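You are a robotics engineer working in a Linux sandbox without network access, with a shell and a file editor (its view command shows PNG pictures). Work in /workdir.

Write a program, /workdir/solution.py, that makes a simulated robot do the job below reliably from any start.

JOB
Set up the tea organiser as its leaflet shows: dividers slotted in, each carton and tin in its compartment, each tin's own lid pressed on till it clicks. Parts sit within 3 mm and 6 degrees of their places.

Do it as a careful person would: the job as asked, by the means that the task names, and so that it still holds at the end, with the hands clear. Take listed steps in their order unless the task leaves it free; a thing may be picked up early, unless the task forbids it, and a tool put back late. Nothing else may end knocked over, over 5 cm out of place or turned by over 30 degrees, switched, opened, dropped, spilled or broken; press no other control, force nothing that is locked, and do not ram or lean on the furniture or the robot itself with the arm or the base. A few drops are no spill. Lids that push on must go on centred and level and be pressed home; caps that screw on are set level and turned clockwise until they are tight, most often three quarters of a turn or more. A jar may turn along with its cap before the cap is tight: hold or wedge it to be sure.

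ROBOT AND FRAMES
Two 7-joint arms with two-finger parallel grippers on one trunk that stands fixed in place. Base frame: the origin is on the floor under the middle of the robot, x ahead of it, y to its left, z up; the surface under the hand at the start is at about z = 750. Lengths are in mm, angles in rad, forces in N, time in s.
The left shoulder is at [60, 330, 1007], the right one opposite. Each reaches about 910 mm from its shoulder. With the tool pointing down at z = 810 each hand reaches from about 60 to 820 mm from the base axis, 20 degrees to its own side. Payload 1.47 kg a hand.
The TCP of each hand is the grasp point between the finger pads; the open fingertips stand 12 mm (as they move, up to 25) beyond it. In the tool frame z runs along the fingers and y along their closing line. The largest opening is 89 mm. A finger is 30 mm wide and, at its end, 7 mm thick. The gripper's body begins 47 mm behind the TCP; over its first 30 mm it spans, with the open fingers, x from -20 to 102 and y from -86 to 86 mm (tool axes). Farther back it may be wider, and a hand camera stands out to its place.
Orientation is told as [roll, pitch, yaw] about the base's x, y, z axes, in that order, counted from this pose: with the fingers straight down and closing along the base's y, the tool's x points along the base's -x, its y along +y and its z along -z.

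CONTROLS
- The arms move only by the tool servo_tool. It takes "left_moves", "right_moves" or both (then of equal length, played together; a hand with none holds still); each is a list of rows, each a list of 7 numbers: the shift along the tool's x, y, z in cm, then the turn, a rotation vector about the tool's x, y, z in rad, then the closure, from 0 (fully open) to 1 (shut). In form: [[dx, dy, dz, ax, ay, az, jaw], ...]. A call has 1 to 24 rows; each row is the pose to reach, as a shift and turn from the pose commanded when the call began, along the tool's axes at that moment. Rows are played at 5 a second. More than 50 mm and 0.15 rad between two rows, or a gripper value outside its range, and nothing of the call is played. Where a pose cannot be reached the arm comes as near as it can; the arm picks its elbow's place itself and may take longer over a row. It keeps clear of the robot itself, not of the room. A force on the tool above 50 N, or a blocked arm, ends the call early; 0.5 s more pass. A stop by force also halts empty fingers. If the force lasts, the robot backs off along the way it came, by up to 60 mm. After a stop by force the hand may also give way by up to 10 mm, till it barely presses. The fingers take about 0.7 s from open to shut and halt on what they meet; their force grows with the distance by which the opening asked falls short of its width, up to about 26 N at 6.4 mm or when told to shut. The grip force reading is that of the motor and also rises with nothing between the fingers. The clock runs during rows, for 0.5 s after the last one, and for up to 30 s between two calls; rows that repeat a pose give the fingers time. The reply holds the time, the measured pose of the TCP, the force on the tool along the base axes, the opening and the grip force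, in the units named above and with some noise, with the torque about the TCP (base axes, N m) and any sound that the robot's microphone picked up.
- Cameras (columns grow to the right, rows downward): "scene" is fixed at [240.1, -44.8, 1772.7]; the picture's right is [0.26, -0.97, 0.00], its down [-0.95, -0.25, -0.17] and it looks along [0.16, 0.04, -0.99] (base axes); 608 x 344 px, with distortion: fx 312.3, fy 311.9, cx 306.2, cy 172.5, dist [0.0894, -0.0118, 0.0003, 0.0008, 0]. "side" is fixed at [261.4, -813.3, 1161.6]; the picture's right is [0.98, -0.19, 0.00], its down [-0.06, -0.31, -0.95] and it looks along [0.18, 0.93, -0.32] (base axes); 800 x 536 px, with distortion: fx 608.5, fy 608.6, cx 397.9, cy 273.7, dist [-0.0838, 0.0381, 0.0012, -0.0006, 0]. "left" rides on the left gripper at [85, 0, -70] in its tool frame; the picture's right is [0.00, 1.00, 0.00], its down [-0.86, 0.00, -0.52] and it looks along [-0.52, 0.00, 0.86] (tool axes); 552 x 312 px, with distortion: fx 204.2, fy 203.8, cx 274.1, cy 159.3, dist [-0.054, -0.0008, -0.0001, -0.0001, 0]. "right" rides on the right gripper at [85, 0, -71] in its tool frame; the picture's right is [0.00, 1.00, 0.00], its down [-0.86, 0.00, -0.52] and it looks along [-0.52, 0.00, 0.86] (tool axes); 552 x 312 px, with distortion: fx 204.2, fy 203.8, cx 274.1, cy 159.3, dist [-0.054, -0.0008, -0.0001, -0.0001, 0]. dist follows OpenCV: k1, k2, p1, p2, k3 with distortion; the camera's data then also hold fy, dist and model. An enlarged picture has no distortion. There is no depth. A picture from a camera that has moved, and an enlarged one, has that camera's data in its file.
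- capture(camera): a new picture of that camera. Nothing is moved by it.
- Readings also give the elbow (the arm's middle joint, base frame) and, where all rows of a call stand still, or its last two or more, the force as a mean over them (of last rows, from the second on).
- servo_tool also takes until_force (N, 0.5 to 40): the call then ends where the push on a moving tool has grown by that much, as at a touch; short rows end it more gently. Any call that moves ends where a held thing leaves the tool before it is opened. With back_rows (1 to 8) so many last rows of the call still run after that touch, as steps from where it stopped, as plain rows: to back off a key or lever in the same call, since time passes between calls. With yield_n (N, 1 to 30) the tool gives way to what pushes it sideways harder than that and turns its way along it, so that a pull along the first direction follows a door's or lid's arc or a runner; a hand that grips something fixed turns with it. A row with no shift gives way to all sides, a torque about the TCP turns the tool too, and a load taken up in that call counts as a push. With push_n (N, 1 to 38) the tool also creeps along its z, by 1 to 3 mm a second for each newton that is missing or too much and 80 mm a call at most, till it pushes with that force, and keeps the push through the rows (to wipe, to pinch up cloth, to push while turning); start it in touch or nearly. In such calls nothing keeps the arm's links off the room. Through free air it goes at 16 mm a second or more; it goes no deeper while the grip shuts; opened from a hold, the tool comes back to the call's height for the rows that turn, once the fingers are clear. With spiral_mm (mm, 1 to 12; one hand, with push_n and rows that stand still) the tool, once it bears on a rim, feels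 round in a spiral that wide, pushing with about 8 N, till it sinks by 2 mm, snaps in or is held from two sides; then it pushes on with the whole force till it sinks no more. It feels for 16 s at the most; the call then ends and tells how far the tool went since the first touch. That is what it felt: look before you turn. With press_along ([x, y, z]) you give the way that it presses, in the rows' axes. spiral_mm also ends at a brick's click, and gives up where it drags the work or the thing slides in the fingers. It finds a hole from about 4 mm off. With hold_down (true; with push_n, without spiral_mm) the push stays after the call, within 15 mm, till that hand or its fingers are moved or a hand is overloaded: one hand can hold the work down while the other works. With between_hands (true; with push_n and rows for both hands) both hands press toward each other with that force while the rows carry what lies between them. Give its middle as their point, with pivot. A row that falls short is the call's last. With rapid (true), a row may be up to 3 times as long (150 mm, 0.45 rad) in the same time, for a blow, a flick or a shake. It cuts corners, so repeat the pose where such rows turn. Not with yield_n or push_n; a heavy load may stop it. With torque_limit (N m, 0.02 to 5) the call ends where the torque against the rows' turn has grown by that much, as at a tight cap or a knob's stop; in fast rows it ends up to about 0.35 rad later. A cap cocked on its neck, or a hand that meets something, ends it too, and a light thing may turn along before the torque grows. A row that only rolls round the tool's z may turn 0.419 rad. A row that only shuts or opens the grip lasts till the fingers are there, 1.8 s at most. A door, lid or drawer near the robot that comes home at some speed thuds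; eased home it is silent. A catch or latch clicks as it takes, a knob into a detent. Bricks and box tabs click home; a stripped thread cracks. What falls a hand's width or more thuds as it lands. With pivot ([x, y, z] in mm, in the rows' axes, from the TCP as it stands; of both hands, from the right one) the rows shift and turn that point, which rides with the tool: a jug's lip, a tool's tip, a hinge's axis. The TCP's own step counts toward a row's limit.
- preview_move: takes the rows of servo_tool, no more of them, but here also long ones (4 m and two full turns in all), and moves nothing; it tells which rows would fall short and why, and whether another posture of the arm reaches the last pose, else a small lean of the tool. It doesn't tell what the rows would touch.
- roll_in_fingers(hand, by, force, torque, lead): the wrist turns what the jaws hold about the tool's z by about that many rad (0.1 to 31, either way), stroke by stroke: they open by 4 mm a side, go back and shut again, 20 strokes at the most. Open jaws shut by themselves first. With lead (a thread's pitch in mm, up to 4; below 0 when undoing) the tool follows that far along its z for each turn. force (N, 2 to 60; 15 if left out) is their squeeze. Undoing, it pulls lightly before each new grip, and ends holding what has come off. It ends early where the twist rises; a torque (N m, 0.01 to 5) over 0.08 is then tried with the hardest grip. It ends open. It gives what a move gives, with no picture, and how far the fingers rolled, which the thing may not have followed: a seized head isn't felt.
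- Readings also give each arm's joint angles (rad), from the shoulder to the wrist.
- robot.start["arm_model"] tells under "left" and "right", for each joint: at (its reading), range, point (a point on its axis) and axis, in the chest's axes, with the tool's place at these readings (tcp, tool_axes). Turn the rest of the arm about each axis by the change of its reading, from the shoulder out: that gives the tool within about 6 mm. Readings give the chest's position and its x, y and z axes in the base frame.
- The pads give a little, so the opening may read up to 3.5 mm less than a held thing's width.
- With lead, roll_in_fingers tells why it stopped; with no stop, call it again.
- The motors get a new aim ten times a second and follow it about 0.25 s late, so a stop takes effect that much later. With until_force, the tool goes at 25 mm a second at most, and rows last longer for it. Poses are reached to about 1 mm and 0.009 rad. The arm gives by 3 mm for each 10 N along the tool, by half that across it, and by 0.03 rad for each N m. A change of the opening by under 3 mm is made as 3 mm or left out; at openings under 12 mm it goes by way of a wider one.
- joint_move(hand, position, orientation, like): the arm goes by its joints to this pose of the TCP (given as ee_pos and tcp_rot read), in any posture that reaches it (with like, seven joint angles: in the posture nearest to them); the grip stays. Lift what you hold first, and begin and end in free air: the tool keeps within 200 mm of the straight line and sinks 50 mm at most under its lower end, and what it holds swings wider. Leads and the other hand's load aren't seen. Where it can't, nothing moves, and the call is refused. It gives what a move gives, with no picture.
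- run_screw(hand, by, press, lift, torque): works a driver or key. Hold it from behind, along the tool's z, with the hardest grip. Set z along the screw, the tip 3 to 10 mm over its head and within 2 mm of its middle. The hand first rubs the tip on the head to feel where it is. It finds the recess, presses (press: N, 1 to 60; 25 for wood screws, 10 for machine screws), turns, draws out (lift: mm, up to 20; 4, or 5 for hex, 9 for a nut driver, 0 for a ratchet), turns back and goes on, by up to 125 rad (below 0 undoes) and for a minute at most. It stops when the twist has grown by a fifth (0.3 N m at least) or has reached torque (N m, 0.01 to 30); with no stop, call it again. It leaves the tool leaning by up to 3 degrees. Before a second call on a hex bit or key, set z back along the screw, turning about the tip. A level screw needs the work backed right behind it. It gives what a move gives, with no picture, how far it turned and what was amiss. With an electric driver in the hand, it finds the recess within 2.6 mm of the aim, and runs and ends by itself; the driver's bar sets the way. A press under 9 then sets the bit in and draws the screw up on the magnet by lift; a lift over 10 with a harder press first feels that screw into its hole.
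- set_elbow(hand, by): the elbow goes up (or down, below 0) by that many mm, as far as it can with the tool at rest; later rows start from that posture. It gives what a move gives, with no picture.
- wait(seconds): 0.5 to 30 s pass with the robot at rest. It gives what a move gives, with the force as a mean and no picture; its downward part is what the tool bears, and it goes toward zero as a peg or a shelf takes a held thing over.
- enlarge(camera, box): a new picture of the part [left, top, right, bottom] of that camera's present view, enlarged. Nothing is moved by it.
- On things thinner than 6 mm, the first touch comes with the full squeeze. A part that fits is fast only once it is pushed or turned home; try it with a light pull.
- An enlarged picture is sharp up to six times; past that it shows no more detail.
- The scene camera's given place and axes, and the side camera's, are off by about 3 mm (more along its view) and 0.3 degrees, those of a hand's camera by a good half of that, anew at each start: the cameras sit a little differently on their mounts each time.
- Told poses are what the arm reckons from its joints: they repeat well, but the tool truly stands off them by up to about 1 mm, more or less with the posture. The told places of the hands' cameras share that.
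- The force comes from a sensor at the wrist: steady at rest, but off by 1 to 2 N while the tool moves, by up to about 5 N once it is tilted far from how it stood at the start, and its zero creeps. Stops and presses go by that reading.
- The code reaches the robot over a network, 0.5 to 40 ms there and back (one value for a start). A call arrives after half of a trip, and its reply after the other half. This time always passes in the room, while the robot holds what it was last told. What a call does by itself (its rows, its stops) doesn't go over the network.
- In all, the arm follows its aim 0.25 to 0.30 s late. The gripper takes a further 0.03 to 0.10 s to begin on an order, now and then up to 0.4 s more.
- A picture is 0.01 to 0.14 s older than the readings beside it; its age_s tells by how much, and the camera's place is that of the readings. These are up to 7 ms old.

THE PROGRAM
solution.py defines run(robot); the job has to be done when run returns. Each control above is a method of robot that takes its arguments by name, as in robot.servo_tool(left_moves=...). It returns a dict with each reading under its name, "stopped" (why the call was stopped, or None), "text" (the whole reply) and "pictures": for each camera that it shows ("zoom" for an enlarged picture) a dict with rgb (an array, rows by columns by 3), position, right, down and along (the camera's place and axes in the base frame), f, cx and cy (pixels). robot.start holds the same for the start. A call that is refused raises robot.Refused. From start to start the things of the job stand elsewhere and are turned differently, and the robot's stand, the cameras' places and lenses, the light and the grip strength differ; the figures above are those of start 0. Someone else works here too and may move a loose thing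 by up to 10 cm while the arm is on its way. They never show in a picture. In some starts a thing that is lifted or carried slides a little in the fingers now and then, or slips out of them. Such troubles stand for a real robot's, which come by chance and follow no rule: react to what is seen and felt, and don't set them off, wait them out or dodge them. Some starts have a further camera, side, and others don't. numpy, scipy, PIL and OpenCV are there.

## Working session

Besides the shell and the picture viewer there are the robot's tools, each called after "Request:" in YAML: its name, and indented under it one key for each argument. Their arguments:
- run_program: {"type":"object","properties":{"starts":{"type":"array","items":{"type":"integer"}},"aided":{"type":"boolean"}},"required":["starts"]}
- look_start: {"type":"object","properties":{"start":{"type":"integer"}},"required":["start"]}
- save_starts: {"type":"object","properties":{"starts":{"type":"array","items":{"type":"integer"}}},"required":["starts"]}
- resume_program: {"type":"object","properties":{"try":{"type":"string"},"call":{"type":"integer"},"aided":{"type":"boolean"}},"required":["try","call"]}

Start 0 reads:
clock: 0.0
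left_ee_pos: [429.9, 169.8, 995.7]
left_tcp_rot: [0.0, 0.0, -0.002]
left_contact_force: [0.0, 0.0, 0.0]
left_moment: [0.0, 0.0, 0.0]
left_grip_width: 88.8
left_grip_force: 0.2
left_joint angles: [0.681, -0.248, -0.248, 2.208, -0.066, 1.175, -2.679]
left_elbow: [51.0, 353.9, 1304.0]
right_ee_pos: [409.7, -215.9, 1076.3]
right_tcp_rot: [0.0, -0.002, 0.002]
right_contact_force: [0.0, 0.0, 0.0]
right_moment: [0.0, 0.0, 0.0]
right_grip_width: 88.8
right_grip_force: 0.1
right_joint angles: [1.37, -0.597, -0.777, 2.08, -0.407, 1.515, -2.433]
right_elbow: [70.0, -468.0, 1270.0]
chest position: [-0.0, 0.0, 1007.1]
chest axes: [[1.0, 0.0004, 0.0], [-0.0004, 1.0, 0.0], [0.0, 0.0, 1.0]]
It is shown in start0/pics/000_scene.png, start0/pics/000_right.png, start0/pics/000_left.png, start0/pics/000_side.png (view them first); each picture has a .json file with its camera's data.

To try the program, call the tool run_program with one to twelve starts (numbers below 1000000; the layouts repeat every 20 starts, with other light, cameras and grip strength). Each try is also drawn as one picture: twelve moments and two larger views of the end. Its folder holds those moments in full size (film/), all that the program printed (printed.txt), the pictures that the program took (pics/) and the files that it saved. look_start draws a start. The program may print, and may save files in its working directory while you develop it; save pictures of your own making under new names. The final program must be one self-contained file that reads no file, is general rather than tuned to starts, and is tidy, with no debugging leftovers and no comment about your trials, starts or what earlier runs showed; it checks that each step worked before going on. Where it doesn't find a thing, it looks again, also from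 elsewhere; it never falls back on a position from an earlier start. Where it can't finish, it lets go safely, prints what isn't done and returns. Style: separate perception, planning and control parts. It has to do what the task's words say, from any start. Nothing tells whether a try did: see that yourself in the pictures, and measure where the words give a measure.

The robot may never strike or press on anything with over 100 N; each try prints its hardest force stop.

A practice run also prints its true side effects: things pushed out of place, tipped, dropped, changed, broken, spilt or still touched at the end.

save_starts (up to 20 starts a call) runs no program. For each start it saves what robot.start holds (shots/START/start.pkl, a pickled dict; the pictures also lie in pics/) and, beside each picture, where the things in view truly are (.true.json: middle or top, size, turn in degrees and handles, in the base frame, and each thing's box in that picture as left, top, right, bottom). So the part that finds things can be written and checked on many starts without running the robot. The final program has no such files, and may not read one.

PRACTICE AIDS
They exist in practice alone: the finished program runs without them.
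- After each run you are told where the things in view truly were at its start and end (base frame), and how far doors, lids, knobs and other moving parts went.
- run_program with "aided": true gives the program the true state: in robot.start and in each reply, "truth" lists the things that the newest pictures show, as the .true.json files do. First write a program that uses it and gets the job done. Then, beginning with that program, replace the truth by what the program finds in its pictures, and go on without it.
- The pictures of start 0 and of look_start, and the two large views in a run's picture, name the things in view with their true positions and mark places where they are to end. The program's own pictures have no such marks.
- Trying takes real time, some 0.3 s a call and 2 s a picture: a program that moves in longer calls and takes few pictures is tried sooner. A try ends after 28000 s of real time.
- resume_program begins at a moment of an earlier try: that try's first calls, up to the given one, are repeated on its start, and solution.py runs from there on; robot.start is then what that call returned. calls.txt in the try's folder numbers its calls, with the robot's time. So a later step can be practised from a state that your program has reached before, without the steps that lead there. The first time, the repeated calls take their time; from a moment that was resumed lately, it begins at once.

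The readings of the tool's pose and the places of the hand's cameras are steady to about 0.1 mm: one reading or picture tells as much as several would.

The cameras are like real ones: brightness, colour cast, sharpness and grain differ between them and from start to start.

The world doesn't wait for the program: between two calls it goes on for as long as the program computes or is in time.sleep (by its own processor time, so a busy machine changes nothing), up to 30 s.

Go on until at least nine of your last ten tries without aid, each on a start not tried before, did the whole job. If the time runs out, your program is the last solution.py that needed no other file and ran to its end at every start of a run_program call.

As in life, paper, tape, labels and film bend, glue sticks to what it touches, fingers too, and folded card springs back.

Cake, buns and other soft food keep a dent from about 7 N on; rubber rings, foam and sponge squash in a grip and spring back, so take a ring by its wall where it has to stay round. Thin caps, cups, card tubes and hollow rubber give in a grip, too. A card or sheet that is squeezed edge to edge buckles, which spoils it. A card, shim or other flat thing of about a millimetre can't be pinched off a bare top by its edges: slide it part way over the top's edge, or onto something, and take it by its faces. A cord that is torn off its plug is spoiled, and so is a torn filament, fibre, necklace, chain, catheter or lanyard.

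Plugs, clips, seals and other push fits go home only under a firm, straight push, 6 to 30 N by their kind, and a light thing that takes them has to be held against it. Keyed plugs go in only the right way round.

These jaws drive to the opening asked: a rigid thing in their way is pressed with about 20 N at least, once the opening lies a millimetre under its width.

```bash
cd /workdir; ls -laR . | head -50; cat start0/pics/*.json; nproc; free -g; python3 -c "import cv2, scipy, numpy; print(cv2.__version__, scipy.__version__, numpy.__version__)"; pip list 2>/dev/null
```

```text
.:
total 16
drwxr-xr-x  4 agent agent 4096 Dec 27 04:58 .
drwxr-xr-x 22 root  root  4096 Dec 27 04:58 ..
drwxr-xr-x  2 agent agent 4096 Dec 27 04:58 pics
drwxr-xr-x  3 agent agent 4096 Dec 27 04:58 start0

./pics:
total 8
drwxr-xr-x 2 agent agent 4096 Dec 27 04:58 .
drwxr-xr-x 4 agent agent 4096 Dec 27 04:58 ..

./start0:
total 12
drwxr-xr-x 3 agent agent 4096 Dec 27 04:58 .
drwxr-xr-x 4 agent agent 4096 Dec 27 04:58 ..
drwxr-xr-x 2 agent agent 4096 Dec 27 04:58 pics

./start0/pics:
total 1532
drwxr-xr-x 2 agent agent   4096 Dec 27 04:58 .
drwxr-xr-x 3 agent agent   4096 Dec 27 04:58 ..
-rw-r--r-- 1 agent agent    274 Jan  1  1970 000_left.json
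-rw-r--r-- 1 agent agent 271247 Jan  1  1970 000_left.png
-rw-r--r-- 1 agent agent    275 Jan  1  1970 000_right.json
-rw-r--r-- 1 agent agent 272671 Jan  1  1970 000_right.png
-rw-r--r-- 1 agent agent    271 Jan  1  1970 000_scene.json
-rw-r--r-- 1 agent agent 362146 Jan  1  1970 000_scene.png
-rw-r--r-- 1 agent agent    275 Jan  1  1970 000_side.json
-rw-r--r-- 1 agent agent 627863 Jan  1  1970 000_side.png
{"position": [343.9, 169.3, 1066.4], "right": [0.0019, 1.0, 0.0003], "down": [0.8557, -0.0018, 0.5175], "along": [0.5175, -0.0008, -0.8557], "f": 204.2, "cx": 274.1, "cy": 159.3, "fy": 203.8, "dist": [-0.054, -0.0008, -0.0001, -0.0001, 0], "model": "radial", "age_s": 0.018}{"position": [323.9, -216.3, 1146.6], "right": [-0.0027, 1.0, -0.0001], "down": [0.8546, 0.0024, 0.5192], "along": [0.5192, 0.0014, -0.8546], "f": 204.2, "cx": 274.1, "cy": 159.3, "fy": 203.8, "dist": [-0.054, -0.0008, -0.0001, -0.0001, 0], "model": "radial", "age_s": 0.038}{"position": [240.1, -44.8, 1772.7], "right": [0.2571, -0.9664, 0.0], "down": [-0.9526, -0.2535, -0.168], "along": [0.1624, 0.0432, -0.9858], "f": 312.3, "cx": 306.2, "cy": 172.5, "fy": 311.9, "dist": [0.0894, -0.0118, 0.0003, 0.0008, 0], "model": "radial", "age_s": 0.1}{"position": [261.4, -813.3, 1161.6], "right": [0.9813, -0.1926, 0.0], "down": [-0.0617, -0.3142, -0.9474], "along": [0.1825, 0.9296, -0.3202], "f": 608.5, "cx": 397.9, "cy": 273.7, "fy": 608.6, "dist": [-0.0838, 0.0381, 0.0012, -0.0006, 0], "model": "radial", "age_s": 0.06}2
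               total        used        free      shared  buff/cache   available
Mem:               3           0           3           0           0           3
Swap:              0           0           0
4.12.0 1.16.1 2.3.5
```

View /workdir/start0/pics/000_scene.png

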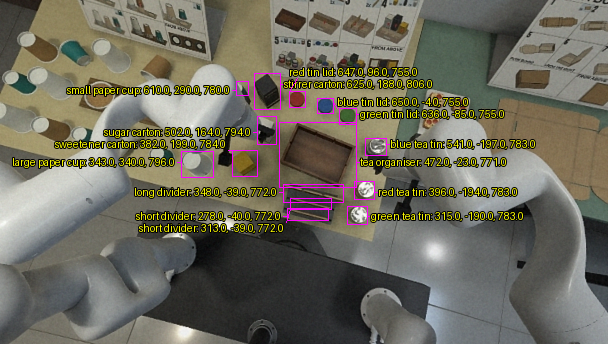

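View /workdir/start0/pics/000_right.png

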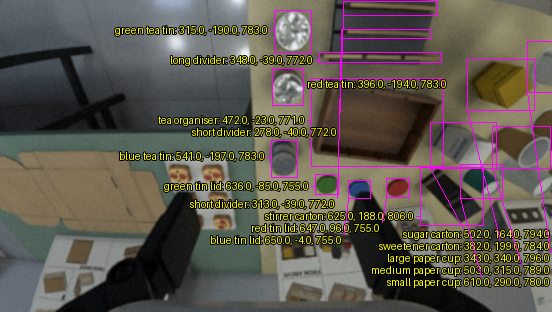

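View /workdir/start0/pics/000_left.png

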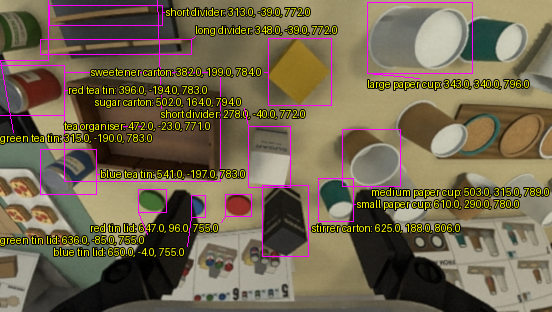

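View /workdir/start0/pics/000_side.png

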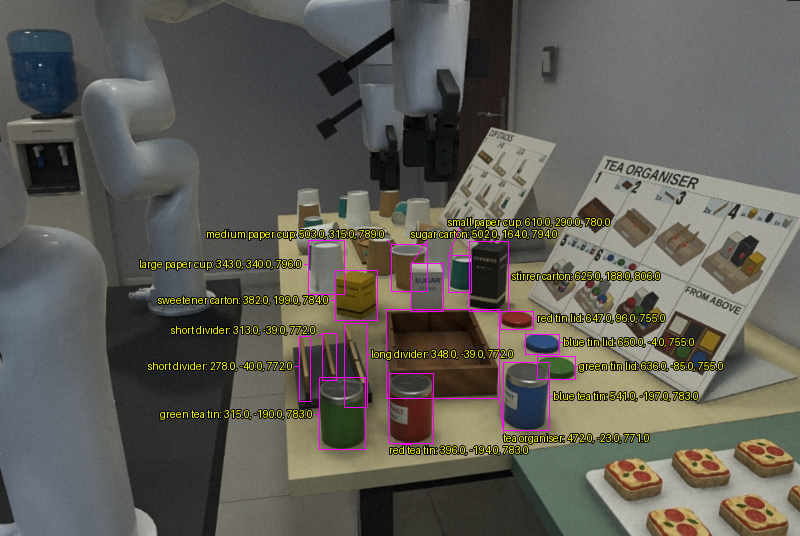

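Request:
save_starts:
  starts: [0,1,2,3,4,5,6,7,8,9,10,11,12,13,14,15,16,17,18,19]

```text
shots/0: start.pkl, pics/000_scene.true.json, pics/000_right.true.json, pics/000_left.true.json, pics/000_side.true.json
shots/1: start.pkl, pics/000_scene.true.json, pics/000_right.true.json, pics/000_left.true.json, pics/000_side.true.json
shots/2: start.pkl, pics/000_scene.true.json, pics/000_right.true.json, pics/000_left.true.json, pics/000_side.true.json
shots/3: start.pkl, pics/000_scene.true.json, pics/000_right.true.json, pics/000_left.true.json, pics/000_side.true.json
shots/4: start.pkl, pics/000_scene.true.json, pics/000_right.true.json, pics/000_left.true.json, pics/000_side.true.json
shots/5: start.pkl, pics/000_scene.true.json, pics/000_right.true.json, pics/000_left.true.json, pics/000_side.true.json
shots/6: start.pkl, pics/000_scene.true.json, pics/000_right.true.json, pics/000_left.true.json, pics/000_side.true.json
shots/7: start.pkl, pics/000_scene.true.json, pics/000_right.true.json, pics/000_left.true.json, pics/000_side.true.json
shots/8: start.pkl, pics/000_scene.true.json, pics/000_right.true.json, pics/000_left.true.json, pics/000_side.true.json
shots/9: start.pkl, pics/000_scene.true.json, pics/000_right.true.json, pics/000_left.true.json, pics/000_side.true.json
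shots/10: start.pkl, pics/000_scene.true.json, pics/000_right.true.json, pics/000_left.true.json, pics/000_side.true.json
shots/11: start.pkl, pics/000_scene.true.json, pics/000_right.true.json, pics/000_left.true.json, pics/000_side.true.json
shots/12: start.pkl, pics/000_scene.true.json, pics/000_right.true.json, pics/000_left.true.json, pics/000_side.true.json
shots/13: start.pkl, pics/000_scene.true.json, pics/000_right.true.json, pics/000_left.true.json, pics/000_side.true.json
shots/14: start.pkl, pics/000_scene.true.json, pics/000_right.true.json, pics/000_left.true.json, pics/000_side.true.json
shots/15: start.pkl, pics/000_scene.true.json, pics/000_right.true.json, pics/000_left.true.json, pics/000_side.true.json
shots/16: start.pkl, pics/000_scene.true.json, pics/000_right.true.json, pics/000_left.true.json, pics/000_side.true.json
shots/17: start.pkl, pics/000_scene.true.json, pics/000_right.true.json, pics/000_left.true.json, pics/000_side.true.json
shots/18: start.pkl, pics/000_scene.true.json, pics/000_right.true.json, pics/000_left.true.json, pics/000_side.true.json
shots/19: start.pkl, pics/000_scene.true.json, pics/000_right.true.json, pics/000_left.true.json, pics/000_side.true.json
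```

```bash
cd /workdir; ls -la shots/0 shots/0/pics; cat shots/0/pics/000_scene.true.json; echo; python3 -c "
import pickle
s=pickle.load(open('shots/0/start.pkl','rb'))
for k,v in s.items():
    if k=='pictures':
        for c,p in v.items(): print(c,{a:(b.shape if hasattr(b,'shape') and b.ndim==3 else b) for a,b in p.items()})
    else: print(k,repr(v))
"
```

```text
shots/0:
total 2896
drwxr-xr-x  3 agent agent    4096 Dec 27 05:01 .
drwxr-xr-x 22 agent agent    4096 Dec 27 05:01 ..
drwxr-xr-x  2 agent agent    4096 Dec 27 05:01 pics
-rw-r--r--  1 agent agent 2952658 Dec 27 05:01 start.pkl

shots/0/pics:
total 1508
drwxr-xr-x 2 agent agent   4096 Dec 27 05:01 .
drwxr-xr-x 3 agent agent   4096 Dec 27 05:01 ..
-rw-r--r-- 1 agent agent    274 Jan  1  1970 000_left.json
-rw-r--r-- 1 agent agent 253262 Jan  1  1970 000_left.png
-rw-r--r-- 1 agent agent   2763 Jan  1  1970 000_left.true.json
-rw-r--r-- 1 agent agent    275 Jan  1  1970 000_right.json
-rw-r--r-- 1 agent agent 255375 Jan  1  1970 000_right.png
-rw-r--r-- 1 agent agent   2772 Jan  1  1970 000_right.true.json
-rw-r--r-- 1 agent agent    271 Jan  1  1970 000_scene.json
-rw-r--r-- 1 agent agent 355626 Jan  1  1970 000_scene.png
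-rw-r--r-- 1 agent agent   2752 Jan  1  1970 000_scene.true.json
-rw-r--r-- 1 agent agent    275 Jan  1  1970 000_side.json
-rw-r--r-- 1 agent agent 633582 Jan  1  1970 000_side.png
-rw-r--r-- 1 agent agent   2786 Jan  1  1970 000_side.true.json
{"time_s": 0.0, "things": [{"name": "tea organiser", "centre": [472.0, -23.0, 771.0], "size": [206.0, 141.0, 42.0], "yaw": -98.0, "tilt": 0, "foot_top_z": [750.0, 792.0], "box": [279, 122, 356, 187]}, {"name": "long divider", "centre": [348.0, -39.0, 772.0], "size": [196.0, 5.0, 36.0], "yaw": -89.0, "tilt": 0, "foot_top_z": [754.0, 790.0], "box": [283, 184, 343, 202]}, {"name": "short divider", "centre": [278.0, -40.0, 772.0], "size": [131.0, 5.0, 36.0], "yaw": -89.0, "tilt": 0, "foot_top_z": [754.0, 790.0], "box": [287, 208, 328, 220]}, {"name": "short divider", "centre": [313.0, -39.0, 772.0], "size": [131.0, 5.0, 36.0], "yaw": -89.0, "tilt": 0, "foot_top_z": [754.0, 790.0], "box": [290, 198, 331, 209]}, {"name": "red tea tin", "centre": [396.0, -194.0, 783.0], "size": [52.0, 52.0, 66.0], "yaw": -86.0, "tilt": 0, "foot_top_z": [750.0, 816.0], "box": [354, 181, 374, 199]}, {"name": "green tea tin", "centre": [315.0, -190.0, 783.0], "size": [52.0, 52.0, 66.0], "yaw": -168.0, "tilt": 0, "foot_top_z": [750.0, 816.0], "box": [347, 206, 367, 224]}, {"name": "blue tea tin", "centre": [541.0, -197.0, 783.0], "size": [52.0, 52.0, 66.0], "yaw": -113.0, "tilt": 0, "foot_top_z": [750.0, 816.0], "box": [365, 138, 386, 155]}, {"name": "sugar carton", "centre": [502.0, 164.0, 794.0], "size": [52.0, 52.0, 88.0], "yaw": -9.0, "tilt": 0, "foot_top_z": [750.0, 838.0], "box": [257, 116, 276, 144]}, {"name": "stirrer carton", "centre": [625.0, 188.0, 806.0], "size": [52.0, 52.0, 112.0], "yaw": 51.0, "tilt": 0, "foot_top_z": [750.0, 862.0], "box": [254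, 73, 280, 109]}, {"name": "sweetener carton", "centre": [382.0, 199.0, 784.0], "size": [52.0, 52.0, 68.0], "yaw": 140.0, "tilt": 0, "foot_top_z": [750.0, 818.0], "box": [232, 150, 257, 176]}, {"name": "red tin lid", "centre": [647.0, 96.0, 755.0], "size": [55.0, 55.0, 10.0], "yaw": 58.0, "tilt": 0, "foot_top_z": [750.0, 760.0], "box": [289, 91, 305, 107]}, {"name": "green tin lid", "centre": [636.0, -85.0, 755.0], "size": [55.0, 55.0, 10.0], "yaw": -6.0, "tilt": 0, "foot_top_z": [750.0, 760.0], "box": [339, 108, 356, 124]}, {"name": "blue tin lid", "centre": [650.0, -4.0, 755.0], "size": [55.0, 55.0, 10.0], "yaw": 99.0, "tilt": 0, "foot_top_z": [750.0, 760.0], "box": [317, 98, 333, 113]}, {"name": "large paper cup", "centre": [343.0, 340.0, 796.0], "size": [80.0, 80.0, 92.0], "yaw": -43.0, "tilt": 180, "foot_top_z": [750.0, 842.0], "box": [181, 151, 213, 177]}, {"name": "medium paper cup", "centre": [503.0, 315.0, 789.0], "size": [72.0, 72.0, 78.0], "yaw": -70.0, "tilt": 0, "foot_top_z": [750.0, 828.0]}, {"name": "small paper cup", "centre": [610.0, 290.0, 780.0], "size": [63.0, 63.0, 60.0], "yaw": 98.0, "tilt": 180, "foot_top_z": [750.0, 810.0], "box": [236, 81, 248, 95]}]}
stopped None
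text 'clock: 0.0\nleft_ee_pos: [429.9, 169.8, 995.7]\nleft_tcp_rot: [0.0, 0.0, -0.002]\nleft_contact_force: [0.0, 0.0, 0.0]\nleft_moment: [0.0, 0.0, 0.0]\nleft_grip_width: 88.8\nleft_grip_force: 0.2\nleft_joint angles: [0.681, -0.248, -0.248, 2.208, -0.066, 1.175, -2.679]\nleft_elbow: [51.0, 353.9, 1304.0]\nright_ee_pos: [409.7, -215.9, 1076.3]\nright_tcp_rot: [0.0, -0.002, 0.002]\nright_contact_force: [0.0, 0.0, 0.0]\nright_moment: [0.0, 0.0, 0.0]\nright_grip_width: 88.8\nright_grip_force: 0.1\nright_joint angles: [1.37, -0.597, -0.777, 2.08, -0.407, 1.515, -2.433]\nright_elbow: [70.0, -468.0, 1270.0]\nchest position: [-0.0, 0.0, 1007.1]\nchest axes: [[1.0, 0.0004, 0.0], [-0.0004, 1.0, 0.0], [0.0, 0.0, 1.0]]'
clock 0.0
left_ee_pos [429.9, 169.8, 995.7]
left_tcp_rot [0.0, 0.0, -0.002]
left_contact_force [0.0, 0.0, 0.0]
left_moment [0.0, 0.0, 0.0]
left_grip_width 88.8
left_grip_force 0.2
left_joint angles [0.681, -0.248, -0.248, 2.208, -0.066, 1.175, -2.679]
left_elbow [51.0, 353.9, 1304.0]
right_ee_pos [409.7, -215.9, 1076.3]
right_tcp_rot [0.0, -0.002, 0.002]
right_contact_force [0.0, 0.0, 0.0]
right_moment [0.0, 0.0, 0.0]
right_grip_width 88.8
right_grip_force 0.1
right_joint angles [1.37, -0.597, -0.777, 2.08, -0.407, 1.515, -2.433]
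right_elbow [70.0, -468.0, 1270.0]
chest position [-0.0, 0.0, 1007.1]
chest axes [[1.0, 0.0004, 0.0], [-0.0004, 1.0, 0.0], [0.0, 0.0, 1.0]]
scene {'position': array([ 240.1,  -44.8, 1772.7]), 'right': array([ 0.2571, -0.9664,  0.    ]), 'down': array([-0.9526, -0.2535, -0.168 ]), 'along': array([ 0.1624,  0.0432, -0.9858]), 'f': 312.3, 'cx': 306.2, 'cy': 172.5, 'fy': 311.9, 'dist': array([ 0.0894, -0.0118,  0.0003,  0.0008,  0.    ]), 'model': 'radial', 'age_s': 0.1, 'rgb': (344, 608, 3)}
right {'position': array([ 323.9, -216.3, 1146.6]), 'right': array([-2.7e-03,  1.0e+00, -1.0e-04]), 'down': array([0.8546, 0.0024, 0.5192]), 'along': array([ 0.5192,  0.0014, -0.8546]), 'f': 204.2, 'cx': 274.1, 'cy': 159.3, 'fy': 203.8, 'dist': array([-0.054 , -0.0008, -0.0001, -0.0001,  0.    ]), 'model': 'radial', 'age_s': 0.038, 'rgb': (312, 552, 3)}
left {'position': array([ 343.9,  169.3, 1066.4]), 'right': array([1.9e-03, 1.0e+00, 3.0e-04]), 'down': array([ 0.8557, -0.0018,  0.5175]), 'along': array([ 5.175e-01, -8.000e-04, -8.557e-01]), 'f': 204.2, 'cx': 274.1, 'cy': 159.3, 'fy': 203.8, 'dist': array([-0.054 , -0.0008, -0.0001, -0.0001,  0.    ]), 'model': 'radial', 'age_s': 0.018, 'rgb': (312, 552, 3)}
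side {'position': array([ 261.4, -813.3, 1161.6]), 'right': array([ 0.9813, -0.1926,  0.    ]), 'down': array([-0.0617, -0.3142, -0.9474]), 'along': array([ 0.1825,  0.9296, -0.3202]), 'f': 608.5, 'cx': 397.9, 'cy': 273.7, 'fy': 608.6, 'dist': array([-0.0838,  0.0381,  0.0012, -0.0006,  0.    ]), 'model': 'radial', 'age_s': 0.06, 'rgb': (536, 800, 3)}
arm_model {'left': {'at': [0.68033, -0.24749, -0.24801, 2.20854, -0.06597, 1.17443, -2.67925], 'range': [[-3.05433, 3.05433], [-2.02458, 2.05949], [-3.05433, 3.05433], [-0.05236, 3.15905], [-3.05433, 3.05433], [-1.65806, 3.10669], [-3.05433, 3.05433]], 'point': [[60.0, 330.0, 0.0], [60.0, 330.0, 0.0], [4.2, 375.1, 284.1], [50.7, 354.1, 296.5], [362.0, 203.7, 235.5], [362.0, 203.7, 235.5], [430.0, 169.6, 138.5]], 'axis': [[0.0, 0.0, -1.0], [0.6291, 0.7774, 0.0], [0.1904, -0.1541, -0.9695], [0.4248, 0.9033, -0.0601], [-0.8244, 0.4134, 0.3865], [0.4485, 0.8938, 0.0006], [0.0001, -0.0008, 1.0]], 'slides': [False, False, False, False, False, False, False], 'tcp': [429.9, 169.8, -11.3], 'tool_axes': [[-1.0, 0.0027, 0.0001], [0.0027, 1.0, 0.0008], [-0.0001, 0.0008, -1.0]]}, 'right': {'at': [1.37008, -0.59655, -0.77667, 2.08096, -0.40596, 1.51477, -2.43299], 'range': [[-3.05433, 3.05433], [-2.02458, 2.05949], [-3.05433, 3.05433], [-0.05236, 3.15905], [-3.05433, 3.05433], [-1.65806, 3.10669], [-3.05433, 3.05433]], 'point': [[60.0, -330.0, 0.0], [60.0, -330.0, 0.0], [27.2, -491.3, 242.4], [69.4, -468.3, 263.4], [351.5, -265.8, 316.0], [351.5, -265.8, 316.0], [409.2, -216.1, 219.1]], 'axis': [[0.0, 0.0, 1.0], [-0.9799, 0.1994, 0.0], [-0.112, -0.5505, 0.8273], [-0.5834, 0.7104, 0.3937], [0.7567, 0.6515, -0.0542], [-0.6525, 0.7578, -0.0007], [0.0018, 0.0006, -1.0]], 'slides': [False, False, False, False, False, False, False], 'tcp': [409.5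, -216.0, 69.3], 'tool_axes': [[-1.0, -0.0022, -0.0018], [-0.0022, 1.0, 0.0006], [0.0018, 0.0006, -1.0]]}}
```

```bash
cd /workdir; cat > /tmp/a.py <<'E'
import pickle, json, glob, numpy as np
for i in range(20):
    s=pickle.load(open(f'shots/{i}/start.pkl','rb'))
    print('=====',i, s['left_ee_pos'], s['left_tcp_rot'], s['right_ee_pos'], s['right_tcp_rot'], s['chest position'], list(s['pictures']))
    for c,p in s['pictures'].items(): print('   ',c,p['position'],p['along'],p['f'],p['rgb'].shape)
    th={}
    for f in glob.glob(f'shots/{i}/pics/*.true.json'):
        for t in json.load(open(f))['things']:
            th[(t['name'],tuple(t['centre']))]=t
    for k in sorted(th):
        t=th[k]
        print('  ',t['name'],t['centre'],t['size'],t['yaw'],t['tilt'], {a:b for a,b in t.items() if a not in ('name','centre','size','yaw','tilt','box','foot_top_z')} or '')
E
python3 /tmp/a.py | head -230
```

```text
===== 0 [429.9, 169.8, 995.7] [0.0, 0.0, -0.002] [409.7, -215.9, 1076.3] [0.0, -0.002, 0.002] [-0.0, 0.0, 1007.1] ['scene', 'right', 'left', 'side']
    scene [ 240.1  -44.8 1772.7] [ 0.1624  0.0432 -0.9858] 312.3 (344, 608, 3)
    right [ 323.9 -216.3 1146.6] [ 0.5192  0.0014 -0.8546] 204.2 (312, 552, 3)
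    left [ 343.9  169.3 1066.4] [ 5.175e-01 -8.000e-04 -8.557e-01] 204.2 (312, 552, 3)
    side [ 261.4 -813.3 1161.6] [ 0.1825  0.9296 -0.3202] 608.5 (536, 800, 3)
   blue tea tin [541.0, -197.0, 783.0] [52.0, 52.0, 66.0] -113.0 0 
   blue tin lid [650.0, -4.0, 755.0] [55.0, 55.0, 10.0] 99.0 0 
   green tea tin [315.0, -190.0, 783.0] [52.0, 52.0, 66.0] -168.0 0 
   green tin lid [636.0, -85.0, 755.0] [55.0, 55.0, 10.0] -6.0 0 
   large paper cup [343.0, 340.0, 796.0] [80.0, 80.0, 92.0] -43.0 180 
   long divider [348.0, -39.0, 772.0] [196.0, 5.0, 36.0] -89.0 0 
   medium paper cup [503.0, 315.0, 789.0] [72.0, 72.0, 78.0] -70.0 0 
   red tea tin [396.0, -194.0, 783.0] [52.0, 52.0, 66.0] -86.0 0 
   red tin lid [647.0, 96.0, 755.0] [55.0, 55.0, 10.0] 58.0 0 
   short divider [278.0, -40.0, 772.0] [131.0, 5.0, 36.0] -89.0 0 
   short divider [313.0, -39.0, 772.0] [131.0, 5.0, 36.0] -89.0 0 
   small paper cup [610.0, 290.0, 780.0] [63.0, 63.0, 60.0] 98.0 180 
   stirrer carton [625.0, 188.0, 806.0] [52.0, 52.0, 112.0] 51.0 0 
   sugar carton [502.0, 164.0, 794.0] [52.0, 52.0, 88.0] -9.0 0 
   sweetener carton [382.0, 199.0, 784.0] [52.0, 52.0, 68.0] 140.0 0 
   tea organiser [472.0, -23.0, 771.0] [206.0, 141.0, 42.0] -98.0 0 
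===== 1 [479.1, 236.0, 994.6] [0.0, -0.002, 0.002] [443.6, -229.7, 1069.5] [0.002, 0.002, 0.002] [0.1, -0.1, 1006.9] ['scene', 'right', 'left', 'side']
    scene [ 243.9  -87.3 1739.6] [ 0.2382  0.1464 -0.9601] 343.6 (344, 608, 3)
    right [ 358.3 -230.  1140.3] [ 0.5153  0.0023 -0.857 ] 204.2 (312, 552, 3)
    left [ 393.   235.6 1065.3] [ 0.5178  0.001  -0.8555] 204.2 (312, 552, 3)
    side [ 149.  -740.5 1126.7] [ 0.3761  0.8794 -0.2918] 658.7 (536, 800, 3)
   blue tea tin [567.0, -198.0, 783.0] [52.0, 52.0, 66.0] -113.0 0 
   blue tin lid [685.0, 46.0, 755.0] [55.0, 55.0, 10.0] -8.0 0 
   green tea tin [375.0, -176.0, 783.0] [52.0, 52.0, 66.0] 131.0 0 
   green tin lid [666.0, -161.0, 755.0] [55.0, 55.0, 10.0] -109.0 0 
   large paper cup [393.0, 340.0, 796.0] [80.0, 80.0, 92.0] -43.0 180 
   long divider [421.0, -1.0, 772.0] [196.0, 5.0, 36.0] -95.0 0 
   medium paper cup [513.0, 410.0, 789.0] [72.0, 72.0, 78.0] -43.0 180 
   medium paper cup [553.0, 315.0, 789.0] [72.0, 72.0, 78.0] -70.0 0 
   red tea tin [464.0, -177.0, 783.0] [52.0, 52.0, 66.0] -50.0 0 
   red tin lid [694.0, -50.0, 755.0] [55.0, 55.0, 10.0] -104.0 0 
   short divider [351.0, 5.0, 772.0] [131.0, 5.0, 36.0] -95.0 0 
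   short divider [386.0, 2.0, 772.0] [131.0, 5.0, 36.0] -95.0 0 
   stirrer carton [714.0, 187.0, 806.0] [52.0, 52.0, 112.0] 94.0 0 
   sugar carton [521.0, 168.0, 794.0] [52.0, 52.0, 88.0] 111.0 0 
   sweetener carton [427.0, 225.0, 784.0] [52.0, 52.0, 68.0] -127.0 0 
   tea organiser [541.0, -5.0, 771.0] [206.0, 141.0, 42.0] -91.0 0 
===== 2 [424.6, 255.2, 1092.1] [0.0, 0.0, 0.0] [371.8, -123.3, 1073.9] [-0.001, 0.0, 0.0] [0.0, 0.0, 1007.1] ['scene', 'right', 'left', 'side']
    scene [ 337.8  207.  1730.2] [ 0.1394 -0.2136 -0.9669] 327.7 (344, 608, 3)
    right [ 286.7 -122.7 1144.4] [ 5.165e-01 -5.000e-04 -8.563e-01] 204.2 (312, 552, 3)
    left [ 339.9  256.7 1163.1] [ 5.159e-01  3.000e-04 -8.566e-01] 204.2 (312, 552, 3)
    side [ 170.2 -759.4 1169.7] [ 0.3266  0.879  -0.3474] 654.1 (536, 800, 3)
   blue tea tin [638.0, -185.0, 783.0] [52.0, 52.0, 66.0] -25.0 0 
   blue tin lid [679.0, 80.0, 755.0] [55.0, 55.0, 10.0] -143.0 0 
   divider stand [375.0, 6.0, 757.0] [160.0, 96.0, 15.0] -92.0 0 
   green tea tin [369.0, -147.0, 783.0] [52.0, 52.0, 66.0] -56.0 0 
   green tin lid [410.0, -247.0, 755.0] [55.0, 55.0, 10.0] -6.0 0 
   large paper cup [393.0, 340.0, 796.0] [80.0, 80.0, 92.0] -43.0 180 
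   long divider [410.0, 5.0, 772.0] [196.0, 5.0, 36.0] -92.0 0 
   medium paper cup [513.0, 410.0, 789.0] [72.0, 72.0, 78.0] -43.0 180 
   red tea tin [480.0, -159.0, 783.0] [52.0, 52.0, 66.0] 94.0 0 
   red tin lid [694.0, -41.0, 755.0] [55.0, 55.0, 10.0] -60.0 0 
   short divider [340.0, 7.0, 772.0] [131.0, 5.0, 36.0] -92.0 0 
   short divider [375.0, 6.0, 772.0] [131.0, 5.0, 36.0] -92.0 0 
   stirrer carton [622.0, 204.0, 806.0] [52.0, 52.0, 112.0] 85.0 0 
   sugar carton [702.0, 191.0, 794.0] [52.0, 52.0, 88.0] -129.0 0 
   sweetener carton [390.0, 187.0, 784.0] [52.0, 52.0, 68.0] 144.0 0 
   tea organiser [526.0, 31.0, 771.0] [206.0, 141.0, 42.0] -96.0 0 
===== 3 [421.6, 190.3, 1065.8] [0.002, 0.0, 0.002] [413.6, -206.2, 1031.7] [0.002, 0.0, 0.002] [0.0, -0.0, 1007.0] ['scene', 'right', 'left', 'side']
    scene [  69.   -42.5 1714.9] [ 0.3303  0.0331 -0.9433] 342.5 (344, 608, 3)
    right [ 328.8 -206.8 1102.3] [ 0.5161  0.0029 -0.8565] 204.2 (312, 552, 3)
    left [ 337.4  188.8 1136.8] [ 0.5158  0.0017 -0.8567] 204.2 (312, 552, 3)
    side [ 423.  -829.8 1150.5] [-0.0176  0.9436 -0.3306] 647.5 (536, 800, 3)
   blue tea tin [456.0, -212.0, 783.0] [52.0, 52.0, 66.0] 134.0 0 
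   blue tin lid [599.0, 101.0, 755.0] [55.0, 55.0, 10.0] 156.0 0 
   green tea tin [262.0, -174.0, 783.0] [52.0, 52.0, 66.0] -96.0 0 
   green tin lid [607.0, -115.0, 755.0] [55.0, 55.0, 10.0] -42.0 0 
   large paper cup [293.0, 340.0, 796.0] [80.0, 80.0, 92.0] -43.0 180 
   long divider [333.0, 0.0, 772.0] [196.0, 5.0, 36.0] -86.0 0 
   medium paper cup [453.0, 315.0, 789.0] [72.0, 72.0, 78.0] -70.0 0 
   red tea tin [360.0, -234.0, 783.0] [52.0, 52.0, 66.0] -143.0 0 
   red tin lid [546.0, -263.0, 755.0] [55.0, 55.0, 10.0] 92.0 0 
   short divider [263.0, -5.0, 772.0] [131.0, 5.0, 36.0] -86.0 0 
   short divider [298.0, -3.0, 772.0] [131.0, 5.0, 36.0] -86.0 0 
   small paper cup [560.0, 290.0, 780.0] [63.0, 63.0, 60.0] 98.0 180 
   stirrer carton [586.0, 187.0, 806.0] [52.0, 52.0, 112.0] -79.0 0 
   sugar carton [459.0, 225.0, 794.0] [52.0, 52.0, 88.0] -96.0 0 
   sweetener carton [310.0, 191.0, 784.0] [52.0, 52.0, 68.0] 6.0 0 
   tea organiser [451.0, 6.0, 771.0] [206.0, 141.0, 42.0] -89.0 0 
===== 4 [439.8, 143.3, 1028.4] [0.0, 0.0, 0.0] [435.0, -158.5, 996.6] [0.0, 0.0, 0.0] [-0.1, 0.0, 1007.0] ['scene', 'right', 'left', 'side']
    scene [ 297.4   75.1 1790.8] [ 0.1078 -0.0425 -0.9933] 283.7 (344, 608, 3)
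    right [ 349.2 -157.9 1067. ] [ 0.5168  0.0017 -0.8561] 204.2 (312, 552, 3)
    left [ 353.7  144.4 1099.4] [ 0.5167  0.0021 -0.8562] 204.2 (312, 552, 3)
    side [ 140.5 -833.  1242.5] [ 0.3852  0.8308 -0.4016] 671.1 (536, 800, 3)
   blue tea tin [558.0, -206.0, 783.0] [52.0, 52.0, 66.0] -10.0 0 
   blue tin lid [431.0, 149.0, 755.0] [55.0, 55.0, 10.0] -167.0 0 
   divider stand [332.0, -74.0, 757.0] [160.0, 96.0, 15.0] -97.0 0 
   green tea tin [367.0, -257.0, 783.0] [52.0, 52.0, 66.0] 167.0 0 
   green tin lid [597.0, -296.0, 755.0] [55.0, 55.0, 10.0] -38.0 0 
   large paper cup [343.0, 290.0, 796.0] [80.0, 80.0, 92.0] -43.0 180 
   long divider [367.0, -78.0, 772.0] [196.0, 5.0, 36.0] -97.0 0 
   medium paper cup [503.0, 265.0, 789.0] [72.0, 72.0, 78.0] -70.0 0 
   red tea tin [443.0, -235.0, 783.0] [52.0, 52.0, 66.0] -85.0 0 
   red tin lid [609.0, 122.0, 755.0] [55.0, 55.0, 10.0] 167.0 0 
   short divider [298.0, -69.0, 772.0] [131.0, 5.0, 36.0] -97.0 0 
   short divider [332.0, -74.0, 772.0] [131.0, 5.0, 36.0] -97.0 0 
   stirrer carton [529.0, 141.0, 806.0] [52.0, 52.0, 112.0] 87.0 0 
   sugar carton [334.0, 86.0, 794.0] [52.0, 52.0, 88.0] -142.0 0 
   sweetener carton [325.0, 179.0, 784.0] [52.0, 52.0, 68.0] -127.0 0 
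   tea organiser [503.0, -50.0, 771.0] [206.0, 141.0, 42.0] -90.0 0 
===== 5 [436.4, 154.2, 1029.6] [0.0, 0.0, 0.0] [428.7, -174.1, 1020.5] [0.0, 0.0, 0.0] [-0.0, -0.0, 1006.9] ['scene', 'right', 'left', 'side']
    scene [  85.   149.4 1734.5] [ 0.2987 -0.1315 -0.9452] 339.5 (344, 608, 3)
    right [ 343.8 -174.  1091.1] [ 5.175e-01 -3.000e-04 -8.557e-01] 204.2 (312, 552, 3)
    left [ 351.2  155.4 1100.6] [ 5.172e-01 -5.000e-04 -8.558e-01] 204.2 (312, 552, 3)
    side [  133.9 -1114.7  1344.2] [ 0.2511  0.895  -0.3688] 671.1 (536, 800, 3)
   blue tea tin [494.0, -212.0, 783.0] [52.0, 52.0, 66.0] -25.0 0 
   blue tin lid [587.0, 6.0, 755.0] [55.0, 55.0, 10.0] 2.0 0 
   divider stand [285.0, -71.0, 757.0] [160.0, 96.0, 15.0] -90.0 0 
   green tea tin [261.0, -205.0, 783.0] [52.0, 52.0, 66.0] -130.0 0 
   green tin lid [604.0, -210.0, 755.0] [55.0, 55.0, 10.0] -14.0 0 
   long divider [320.0, -71.0, 772.0] [196.0, 5.0, 36.0] -90.0 0 
   medium paper cup [453.0, 315.0, 789.0] [72.0, 72.0, 78.0] -70.0 0 
   red tea tin [393.0, -162.0, 783.0] [52.0, 52.0, 66.0] -34.0 0 
   red tin lid [611.0, -88.0, 755.0] [55.0, 55.0, 10.0] -65.0 0 
   short divider [250.0, -72.0, 772.0] [131.0, 5.0, 36.0] -90.0 0 
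   short divider [285.0, -71.0, 772.0] [131.0, 5.0, 36.0] -90.0 0 
   small paper cup [560.0, 290.0, 780.0] [63.0, 63.0, 60.0] 98.0 180 
   stirrer carton [587.0, 105.0, 806.0] [52.0, 52.0, 112.0] 39.0 0 
   sugar carton [512.0, 201.0, 794.0] [52.0, 52.0, 88.0] -80.0 0 
   sweetener carton [329.0, 211.0, 784.0] [52.0, 52.0, 68.0] 38.0 0 
   tea organiser [438.0, 8.0, 771.0] [206.0, 141.0, 42.0] -83.0 0 
===== 6 [437.4, 152.4, 1026.4] [0.0, -0.002, 0.0] [345.6, -183.5, 1103.6] [0.0, 0.0, 0.002] [-0.1, 0.1, 1006.7] ['scene', 'right', 'left', 'side']
    scene [ 303.3   58.6 1796.3] [ 0.143   0.004  -0.9897] 294.0 (344, 608, 3)
    right [ 261.1 -183.5 1174.3] [ 5.178e-01 -2.000e-04 -8.555e-01] 204.2 (312, 552, 3)
    left [ 353.3  152.4 1096.8] [ 0.5195 -0.0016 -0.8544] 204.2 (312, 552, 3)
    side [  76.6 -772.1 1261.6] [ 0.3513  0.8385 -0.4165] 671.1 (536, 800, 3)
   blue tea tin [524.0, -234.0, 783.0] [52.0, 52.0, 66.0] -178.0 0 
   blue tin lid [559.0, 122.0, 755.0] [55.0, 55.0, 10.0] -155.0 0 
   green tea tin [302.0, -221.0, 783.0] [52.0, 52.0, 66.0] -90.0 0 
   green tin lid [607.0, -230.0, 755.0] [55.0, 55.0, 10.0] 83.0 0 
   large paper cup [343.0, 290.0, 796.0] [80.0, 80.0, 92.0] -43.0 180 
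   long divider [368.0, -3.0, 772.0] [196.0, 5.0, 36.0] -76.0 0 
   medium paper cup [503.0, 265.0, 789.0] [72.0, 72.0, 78.0] -70.0 0 
   red tea tin [406.0, -203.0, 783.0] [52.0, 52.0, 66.0] -61.0 0 
   red tin lid [654.0, 41.0, 755.0] [55.0, 55.0, 10.0] 97.0 0 
   short divider [301.0, -20.0, 772.0] [131.0, 5.0, 36.0] -76.0 0 
   short divider [335.0, -12.0, 772.0] [131.0, 5.0, 36.0] -76.0 0 
   small paper cup [610.0, 240.0, 780.0] [63.0, 63.0, 60.0] 98.0 180 
   stirrer carton [650.0, -81.0, 806.0] [52.0, 52.0, 112.0] 123.0 0 
   sugar carton [451.0, 147.0, 794.0] [52.0, 52.0, 88.0] -56.0 0 
   sweetener carton [362.0, 151.0, 784.0] [52.0, 52.0, 68.0] 171.0 0 
   tea organiser [518.0, -39.0, 771.0] [206.0, 141.0, 42.0] -90.0 0 
===== 7 [369.0, 130.6, 1089.4] [0.0, 0.0, 0.0] [363.0, -146.6, 1084.2] [0.0, 0.0, 0.002] [0.1, 0.0, 1007.1] ['scene', 'right', 'left', 'side']
    scene [ 635.   -29.7 1787.7] [-0.1804  0.0742 -0.9808] 318.3 (344, 608, 3)
    right [ 277.8 -146.3 1154.6] [ 5.185e-01  6.000e-04 -8.551e-01] 204.2 (312, 552, 3)
    left [ 283.4  131.9 1160.3] [ 5.178e-01  1.000e-04 -8.555e-01] 204.2 (312, 552, 3)
    side [  19.7 -698.9 1251.2] [ 0.5735  0.7154 -0.3991] 671.1 (536, 800, 3)
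   blue tea tin [697.0, -250.0, 783.0] [52.0, 52.0, 66.0] 23.0 0 
   blue tin lid [679.0, -5.0, 755.0] [55.0, 55.0, 10.0] -89.0 0 
   divider stand [379.0, 23.0, 757.0] [160.0, 96.0, 15.0] -93.0 0 
   green tea tin [373.0, -177.0, 783.0] [52.0, 52.0, 66.0] -72.0 0 
   green tin lid [706.0, -83.0, 755.0] [55.0, 55.0, 10.0] -82.0 0 
   large paper cup [393.0, 340.0, 796.0] [80.0, 80.0, 92.0] -43.0 180 
   long divider [414.0, 21.0, 772.0] [196.0, 5.0, 36.0] -93.0 0 
   medium paper cup [553.0, 315.0, 789.0] [72.0, 72.0, 78.0] -70.0 0 
   red tea tin [459.0, -199.0, 783.0] [52.0, 52.0, 66.0] -9.0 0 
   red tin lid [511.0, 139.0, 755.0] [55.0, 55.0, 10.0] -141.0 0 
   short divider [344.0, 25.0, 772.0] [131.0, 5.0, 36.0] -93.0 0 
   short divider [379.0, 23.0, 772.0] [131.0, 5.0, 36.0] -93.0 0 
   stirrer carton [613.0, 123.0, 806.0] [52.0, 52.0, 112.0] -92.0 0 
   sugar carton [695.0, 130.0, 794.0] [52.0, 52.0, 88.0] 142.0 0 
   sweetener carton [377.0, 231.0, 784.0] [52.0, 52.0, 68.0] 61.0 0 
   tea organiser [536.0, -36.0, 771.0] [206.0, 141.0, 42.0] -98.0 0 
===== 8 [315.1, 639.1, 1047.2] [0.002, -0.002, 0.0] [450.5, -108.8, 1035.7] [0.0, 0.0, -0.002] [0.0, -0.1, 1007.1] ['scene', 'right', 'left', 'side']
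    scene [ 190.2  202.5 1932.8] [ 0.2021 -0.1434 -0.9688] 452.7 (344, 608, 3)
    right [ 365.4 -109.4 1106.1] [ 5.179e-01 -7.000e-04 -8.555e-01] 204.2 (312, 552, 3)
    left [ 230.2  637.8 1117.9] [ 5.185e-01  6.000e-04 -8.551e-01] 204.2 (312, 552, 3)
    side [ 398.6 -778.1 1088.3] [ 0.0162  0.9677 -0.2515] 632.2 (536, 800, 3)
   blue tea tin [455.0, -115.0, 783.0] [52.0, 52.0, 66.0] -17.0 0 
   blue tin lid [594.0, 10.0, 755.0] [55.0, 55.0, 10.0] 171.0 0 
   coaster board [433.0, 675.0, 756.0] [300.0, 104.0, 13.0] -90.0 0 
   green tea tin [325.0, -89.0, 783.0] [52.0, 52.0, 66.0] -174.0 0 
   green tin lid [573.0, -123.0, 755.0] [55.0, 55.0, 10.0] 61.0 0 
   large paper cup [293.0, 645.0, 783.0] [80.0, 80.0, 92.0] 46.0 83 
   long divider [329.0, 63.0, 772.0] [196.0, 5.0, 36.0] -87.0 0 
   red tea tin [666.0, -169.0, 783.0] [52.0, 52.0, 66.0] -76.0 0 
   red tin lid [576.0, 214.0, 755.0] [55.0, 55.0, 10.0] -13.0 0 
   short divider [259.0, 60.0, 772.0] [131.0, 5.0, 36.0] -87.0 0 
   short divider [294.0, 61.0, 772.0] [131.0, 5.0, 36.0] -87.0 0 
   small paper cup [288.0, 510.0, 780.0] [63.0, 63.0, 60.0] -43.0 180 
   stirrer carton [330.0, 232.0, 806.0] [52.0, 52.0, 112.0] -144.0 0 
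   sugar carton [439.0, 215.0, 794.0] [52.0, 52.0, 88.0] -91.0 0 
   sweetener carton [241.0, 268.0, 784.0] [52.0, 52.0, 68.0] -3.0 0 
   tea organiser [448.0, 51.0, 771.0] [206.0, 141.0, 42.0] -89.0 0 
===== 9 [446.7, 121.6, 1012.7] [0.0, -0.002, 0.0] [417.6, -198.0, 1024.9] [-0.003, 0.0, -0.004] [0.1, 0.0, 1006.8] ['scene', 'right', 'left', 'side']
    scene [ 157.6  -84.  1754.2] [ 0.2313  0.0435 -0.9719] 326.7 (344, 608, 3)
    right [ 332.9 -197.5 1095.6] [ 0.5168 -0.004  -0.8561] 204.2 (312, 552, 3)
    left [ 362.4  121.6 1083.2] [ 5.174e-01  1.000e-04 -8.558e-01] 204.2 (312, 552, 3)
    side [  165.5 -1202.4  1260.3] [ 0.2377  0.922  -0.3057] 671.1 (536, 800, 3)
   blue tea tin [466.0, -216.0, 783.0] [52.0, 52.0, 66.0] -145.0 0 
   blue tin lid [599.0, -186.0, 755.0] [55.0, 55.0, 10.0] 16.0 0 
   green tea tin [283.0, -243.0, 783.0] [52.0, 52.0, 66.0] 164.0 0 
   green tin lid [573.0, -302.0, 755.0] [55.0, 55.0, 10.0] -84.0 0 
   large paper cup [293.0, 290.0, 796.0] [80.0, 80.0, 92.0] -43.0 180 
   long divider [326.0, -33.0, 772.0] [196.0, 5.0, 36.0] -81.0 0 
   medium paper cup [453.0, 265.0, 789.0] [72.0, 72.0, 78.0] -70.0 0 
   red tea tin [374.0, -227.0, 783.0] [52.0, 52.0, 66.0] -176.0 0 
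   red tin lid [580.0, -86.0, 755.0] [55.0, 55.0, 10.0] -60.0 0 
   short divider [257.0, -44.0, 772.0] [131.0, 5.0, 36.0] -81.0 0 
   short divider [292.0, -39.0, 772.0] [131.0, 5.0, 36.0] -81.0 0 
   small paper cup [560.0, 240.0, 780.0] [63.0, 63.0, 60.0] 98.0 180 
   stirrer carton [305.0, 120.0, 806.0] [52.0, 52.0, 112.0] -156.0 0 
   sugar carton [464.0, 158.0, 794.0] [52.0, 52.0, 88.0] 28.0 0 
   sweetener carton [613.0, 136.0, 784.0] [52.0, 52.0, 68.0] 135.0 0 
   tea organiser [453.0, -50.0, 771.0] [206.0, 141.0, 42.0] -90.0 0 
===== 10 [444.0, 260.3, 1059.2] [0.0, -0.002, -0.002] [446.1, -124.0, 1024.0] [0.002, 0.0, -0.002] [-0.2, 0.1, 1007.1] ['scene', 'right', 'left', 'side']
    scene [ 441.4  185.2 1792.4] [-0.0705 -0.1212 -0.9901] 347.6 (344, 608, 3)
    right [ 360.7 -123.3 1094.3] [ 5.181e-01 -5.000e-04 -8.553e-01] 204.2 (312, 552, 3)
    left [ 358.2  260.9 1130. ] [ 0.519  -0.0018 -0.8547] 204.2 (312, 552, 3)
    side [ 297.3 -799.3 1211.6] [ 0.1487  0.9186 -0.366 ] 671.1 (536, 800, 3)
   blue tea tin [531.0, -202.0, 783.0] [52.0, 52.0, 66.0] 140.0 0 
   blue tin lid [630.0, 58.0, 755.0] [55.0, 55.0, 10.0] 71.0 0 
   green tea tin [541.0, -114.0, 783.0] [52.0, 52.0, 66.0] -104.0 0 
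   green tin lid [668.0, -169.0, 755.0] [55.0, 55.0, 10.0] -110.0 0 
   large paper cup [343.0, 390.0, 796.0] [80.0, 80.0, 92.0] -43.0 180 
   long divider [381.0, 78.0, 772.0] [196.0, 5.0, 36.0] -99.0 0 
   medium paper cup [463.0, 460.0, 789.0] [72.0, 72.0, 78.0] -43.0 180 
   medium paper cup [503.0, 365.0, 789.0] [72.0, 72.0, 78.0] -70.0 0 
   red tea tin [406.0, -118.0, 783.0] [52.0, 52.0, 66.0] 38.0 0 
   red tin lid [637.0, 140.0, 755.0] [55.0, 55.0, 10.0] -92.0 0 
   short divider [312.0, 89.0, 772.0] [131.0, 5.0, 36.0] -99.0 0 
   short divider [347.0, 83.0, 772.0] [131.0, 5.0, 36.0] -99.0 0 
   stirrer carton [545.0, 235.0, 806.0] [52.0, 52.0, 112.0] -66.0 0 
   sugar carton [645.0, 257.0, 794.0] [52.0, 52.0, 88.0] 103.0 0 
   sweetener carton [329.0, 227.0, 784.0] [52.0, 52.0, 68.0] -179.0 0 
```

```bash
cd /workdir; mkdir -p /tmp/v; cat > /tmp/b.py <<'E'
import pickle, numpy as np, cv2
for g in range(0,20,6):
    ims=[]
    for i in range(g,g+6):
        if i<20:
            s=pickle.load(open(f'shots/{i}/start.pkl','rb'))
            im=s['pictures']['scene']['rgb'][:,:,::-1].copy()
            im=cv2.resize(im,(912,516),interpolation=cv2.INTER_CUBIC)
            cv2.putText(im,str(i),(10,30),0,1,(0,255,255),2)
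        else: im=np.zeros((516,912,3),np.uint8)
        ims.append(im)
    cv2.imwrite(f'/tmp/v/sc{g}.png',np.vstack([np.hstack(ims[j:j+2]) for j in (0,2,4)]))
E
python3 /tmp/b.py
```

```text
(no output)
```

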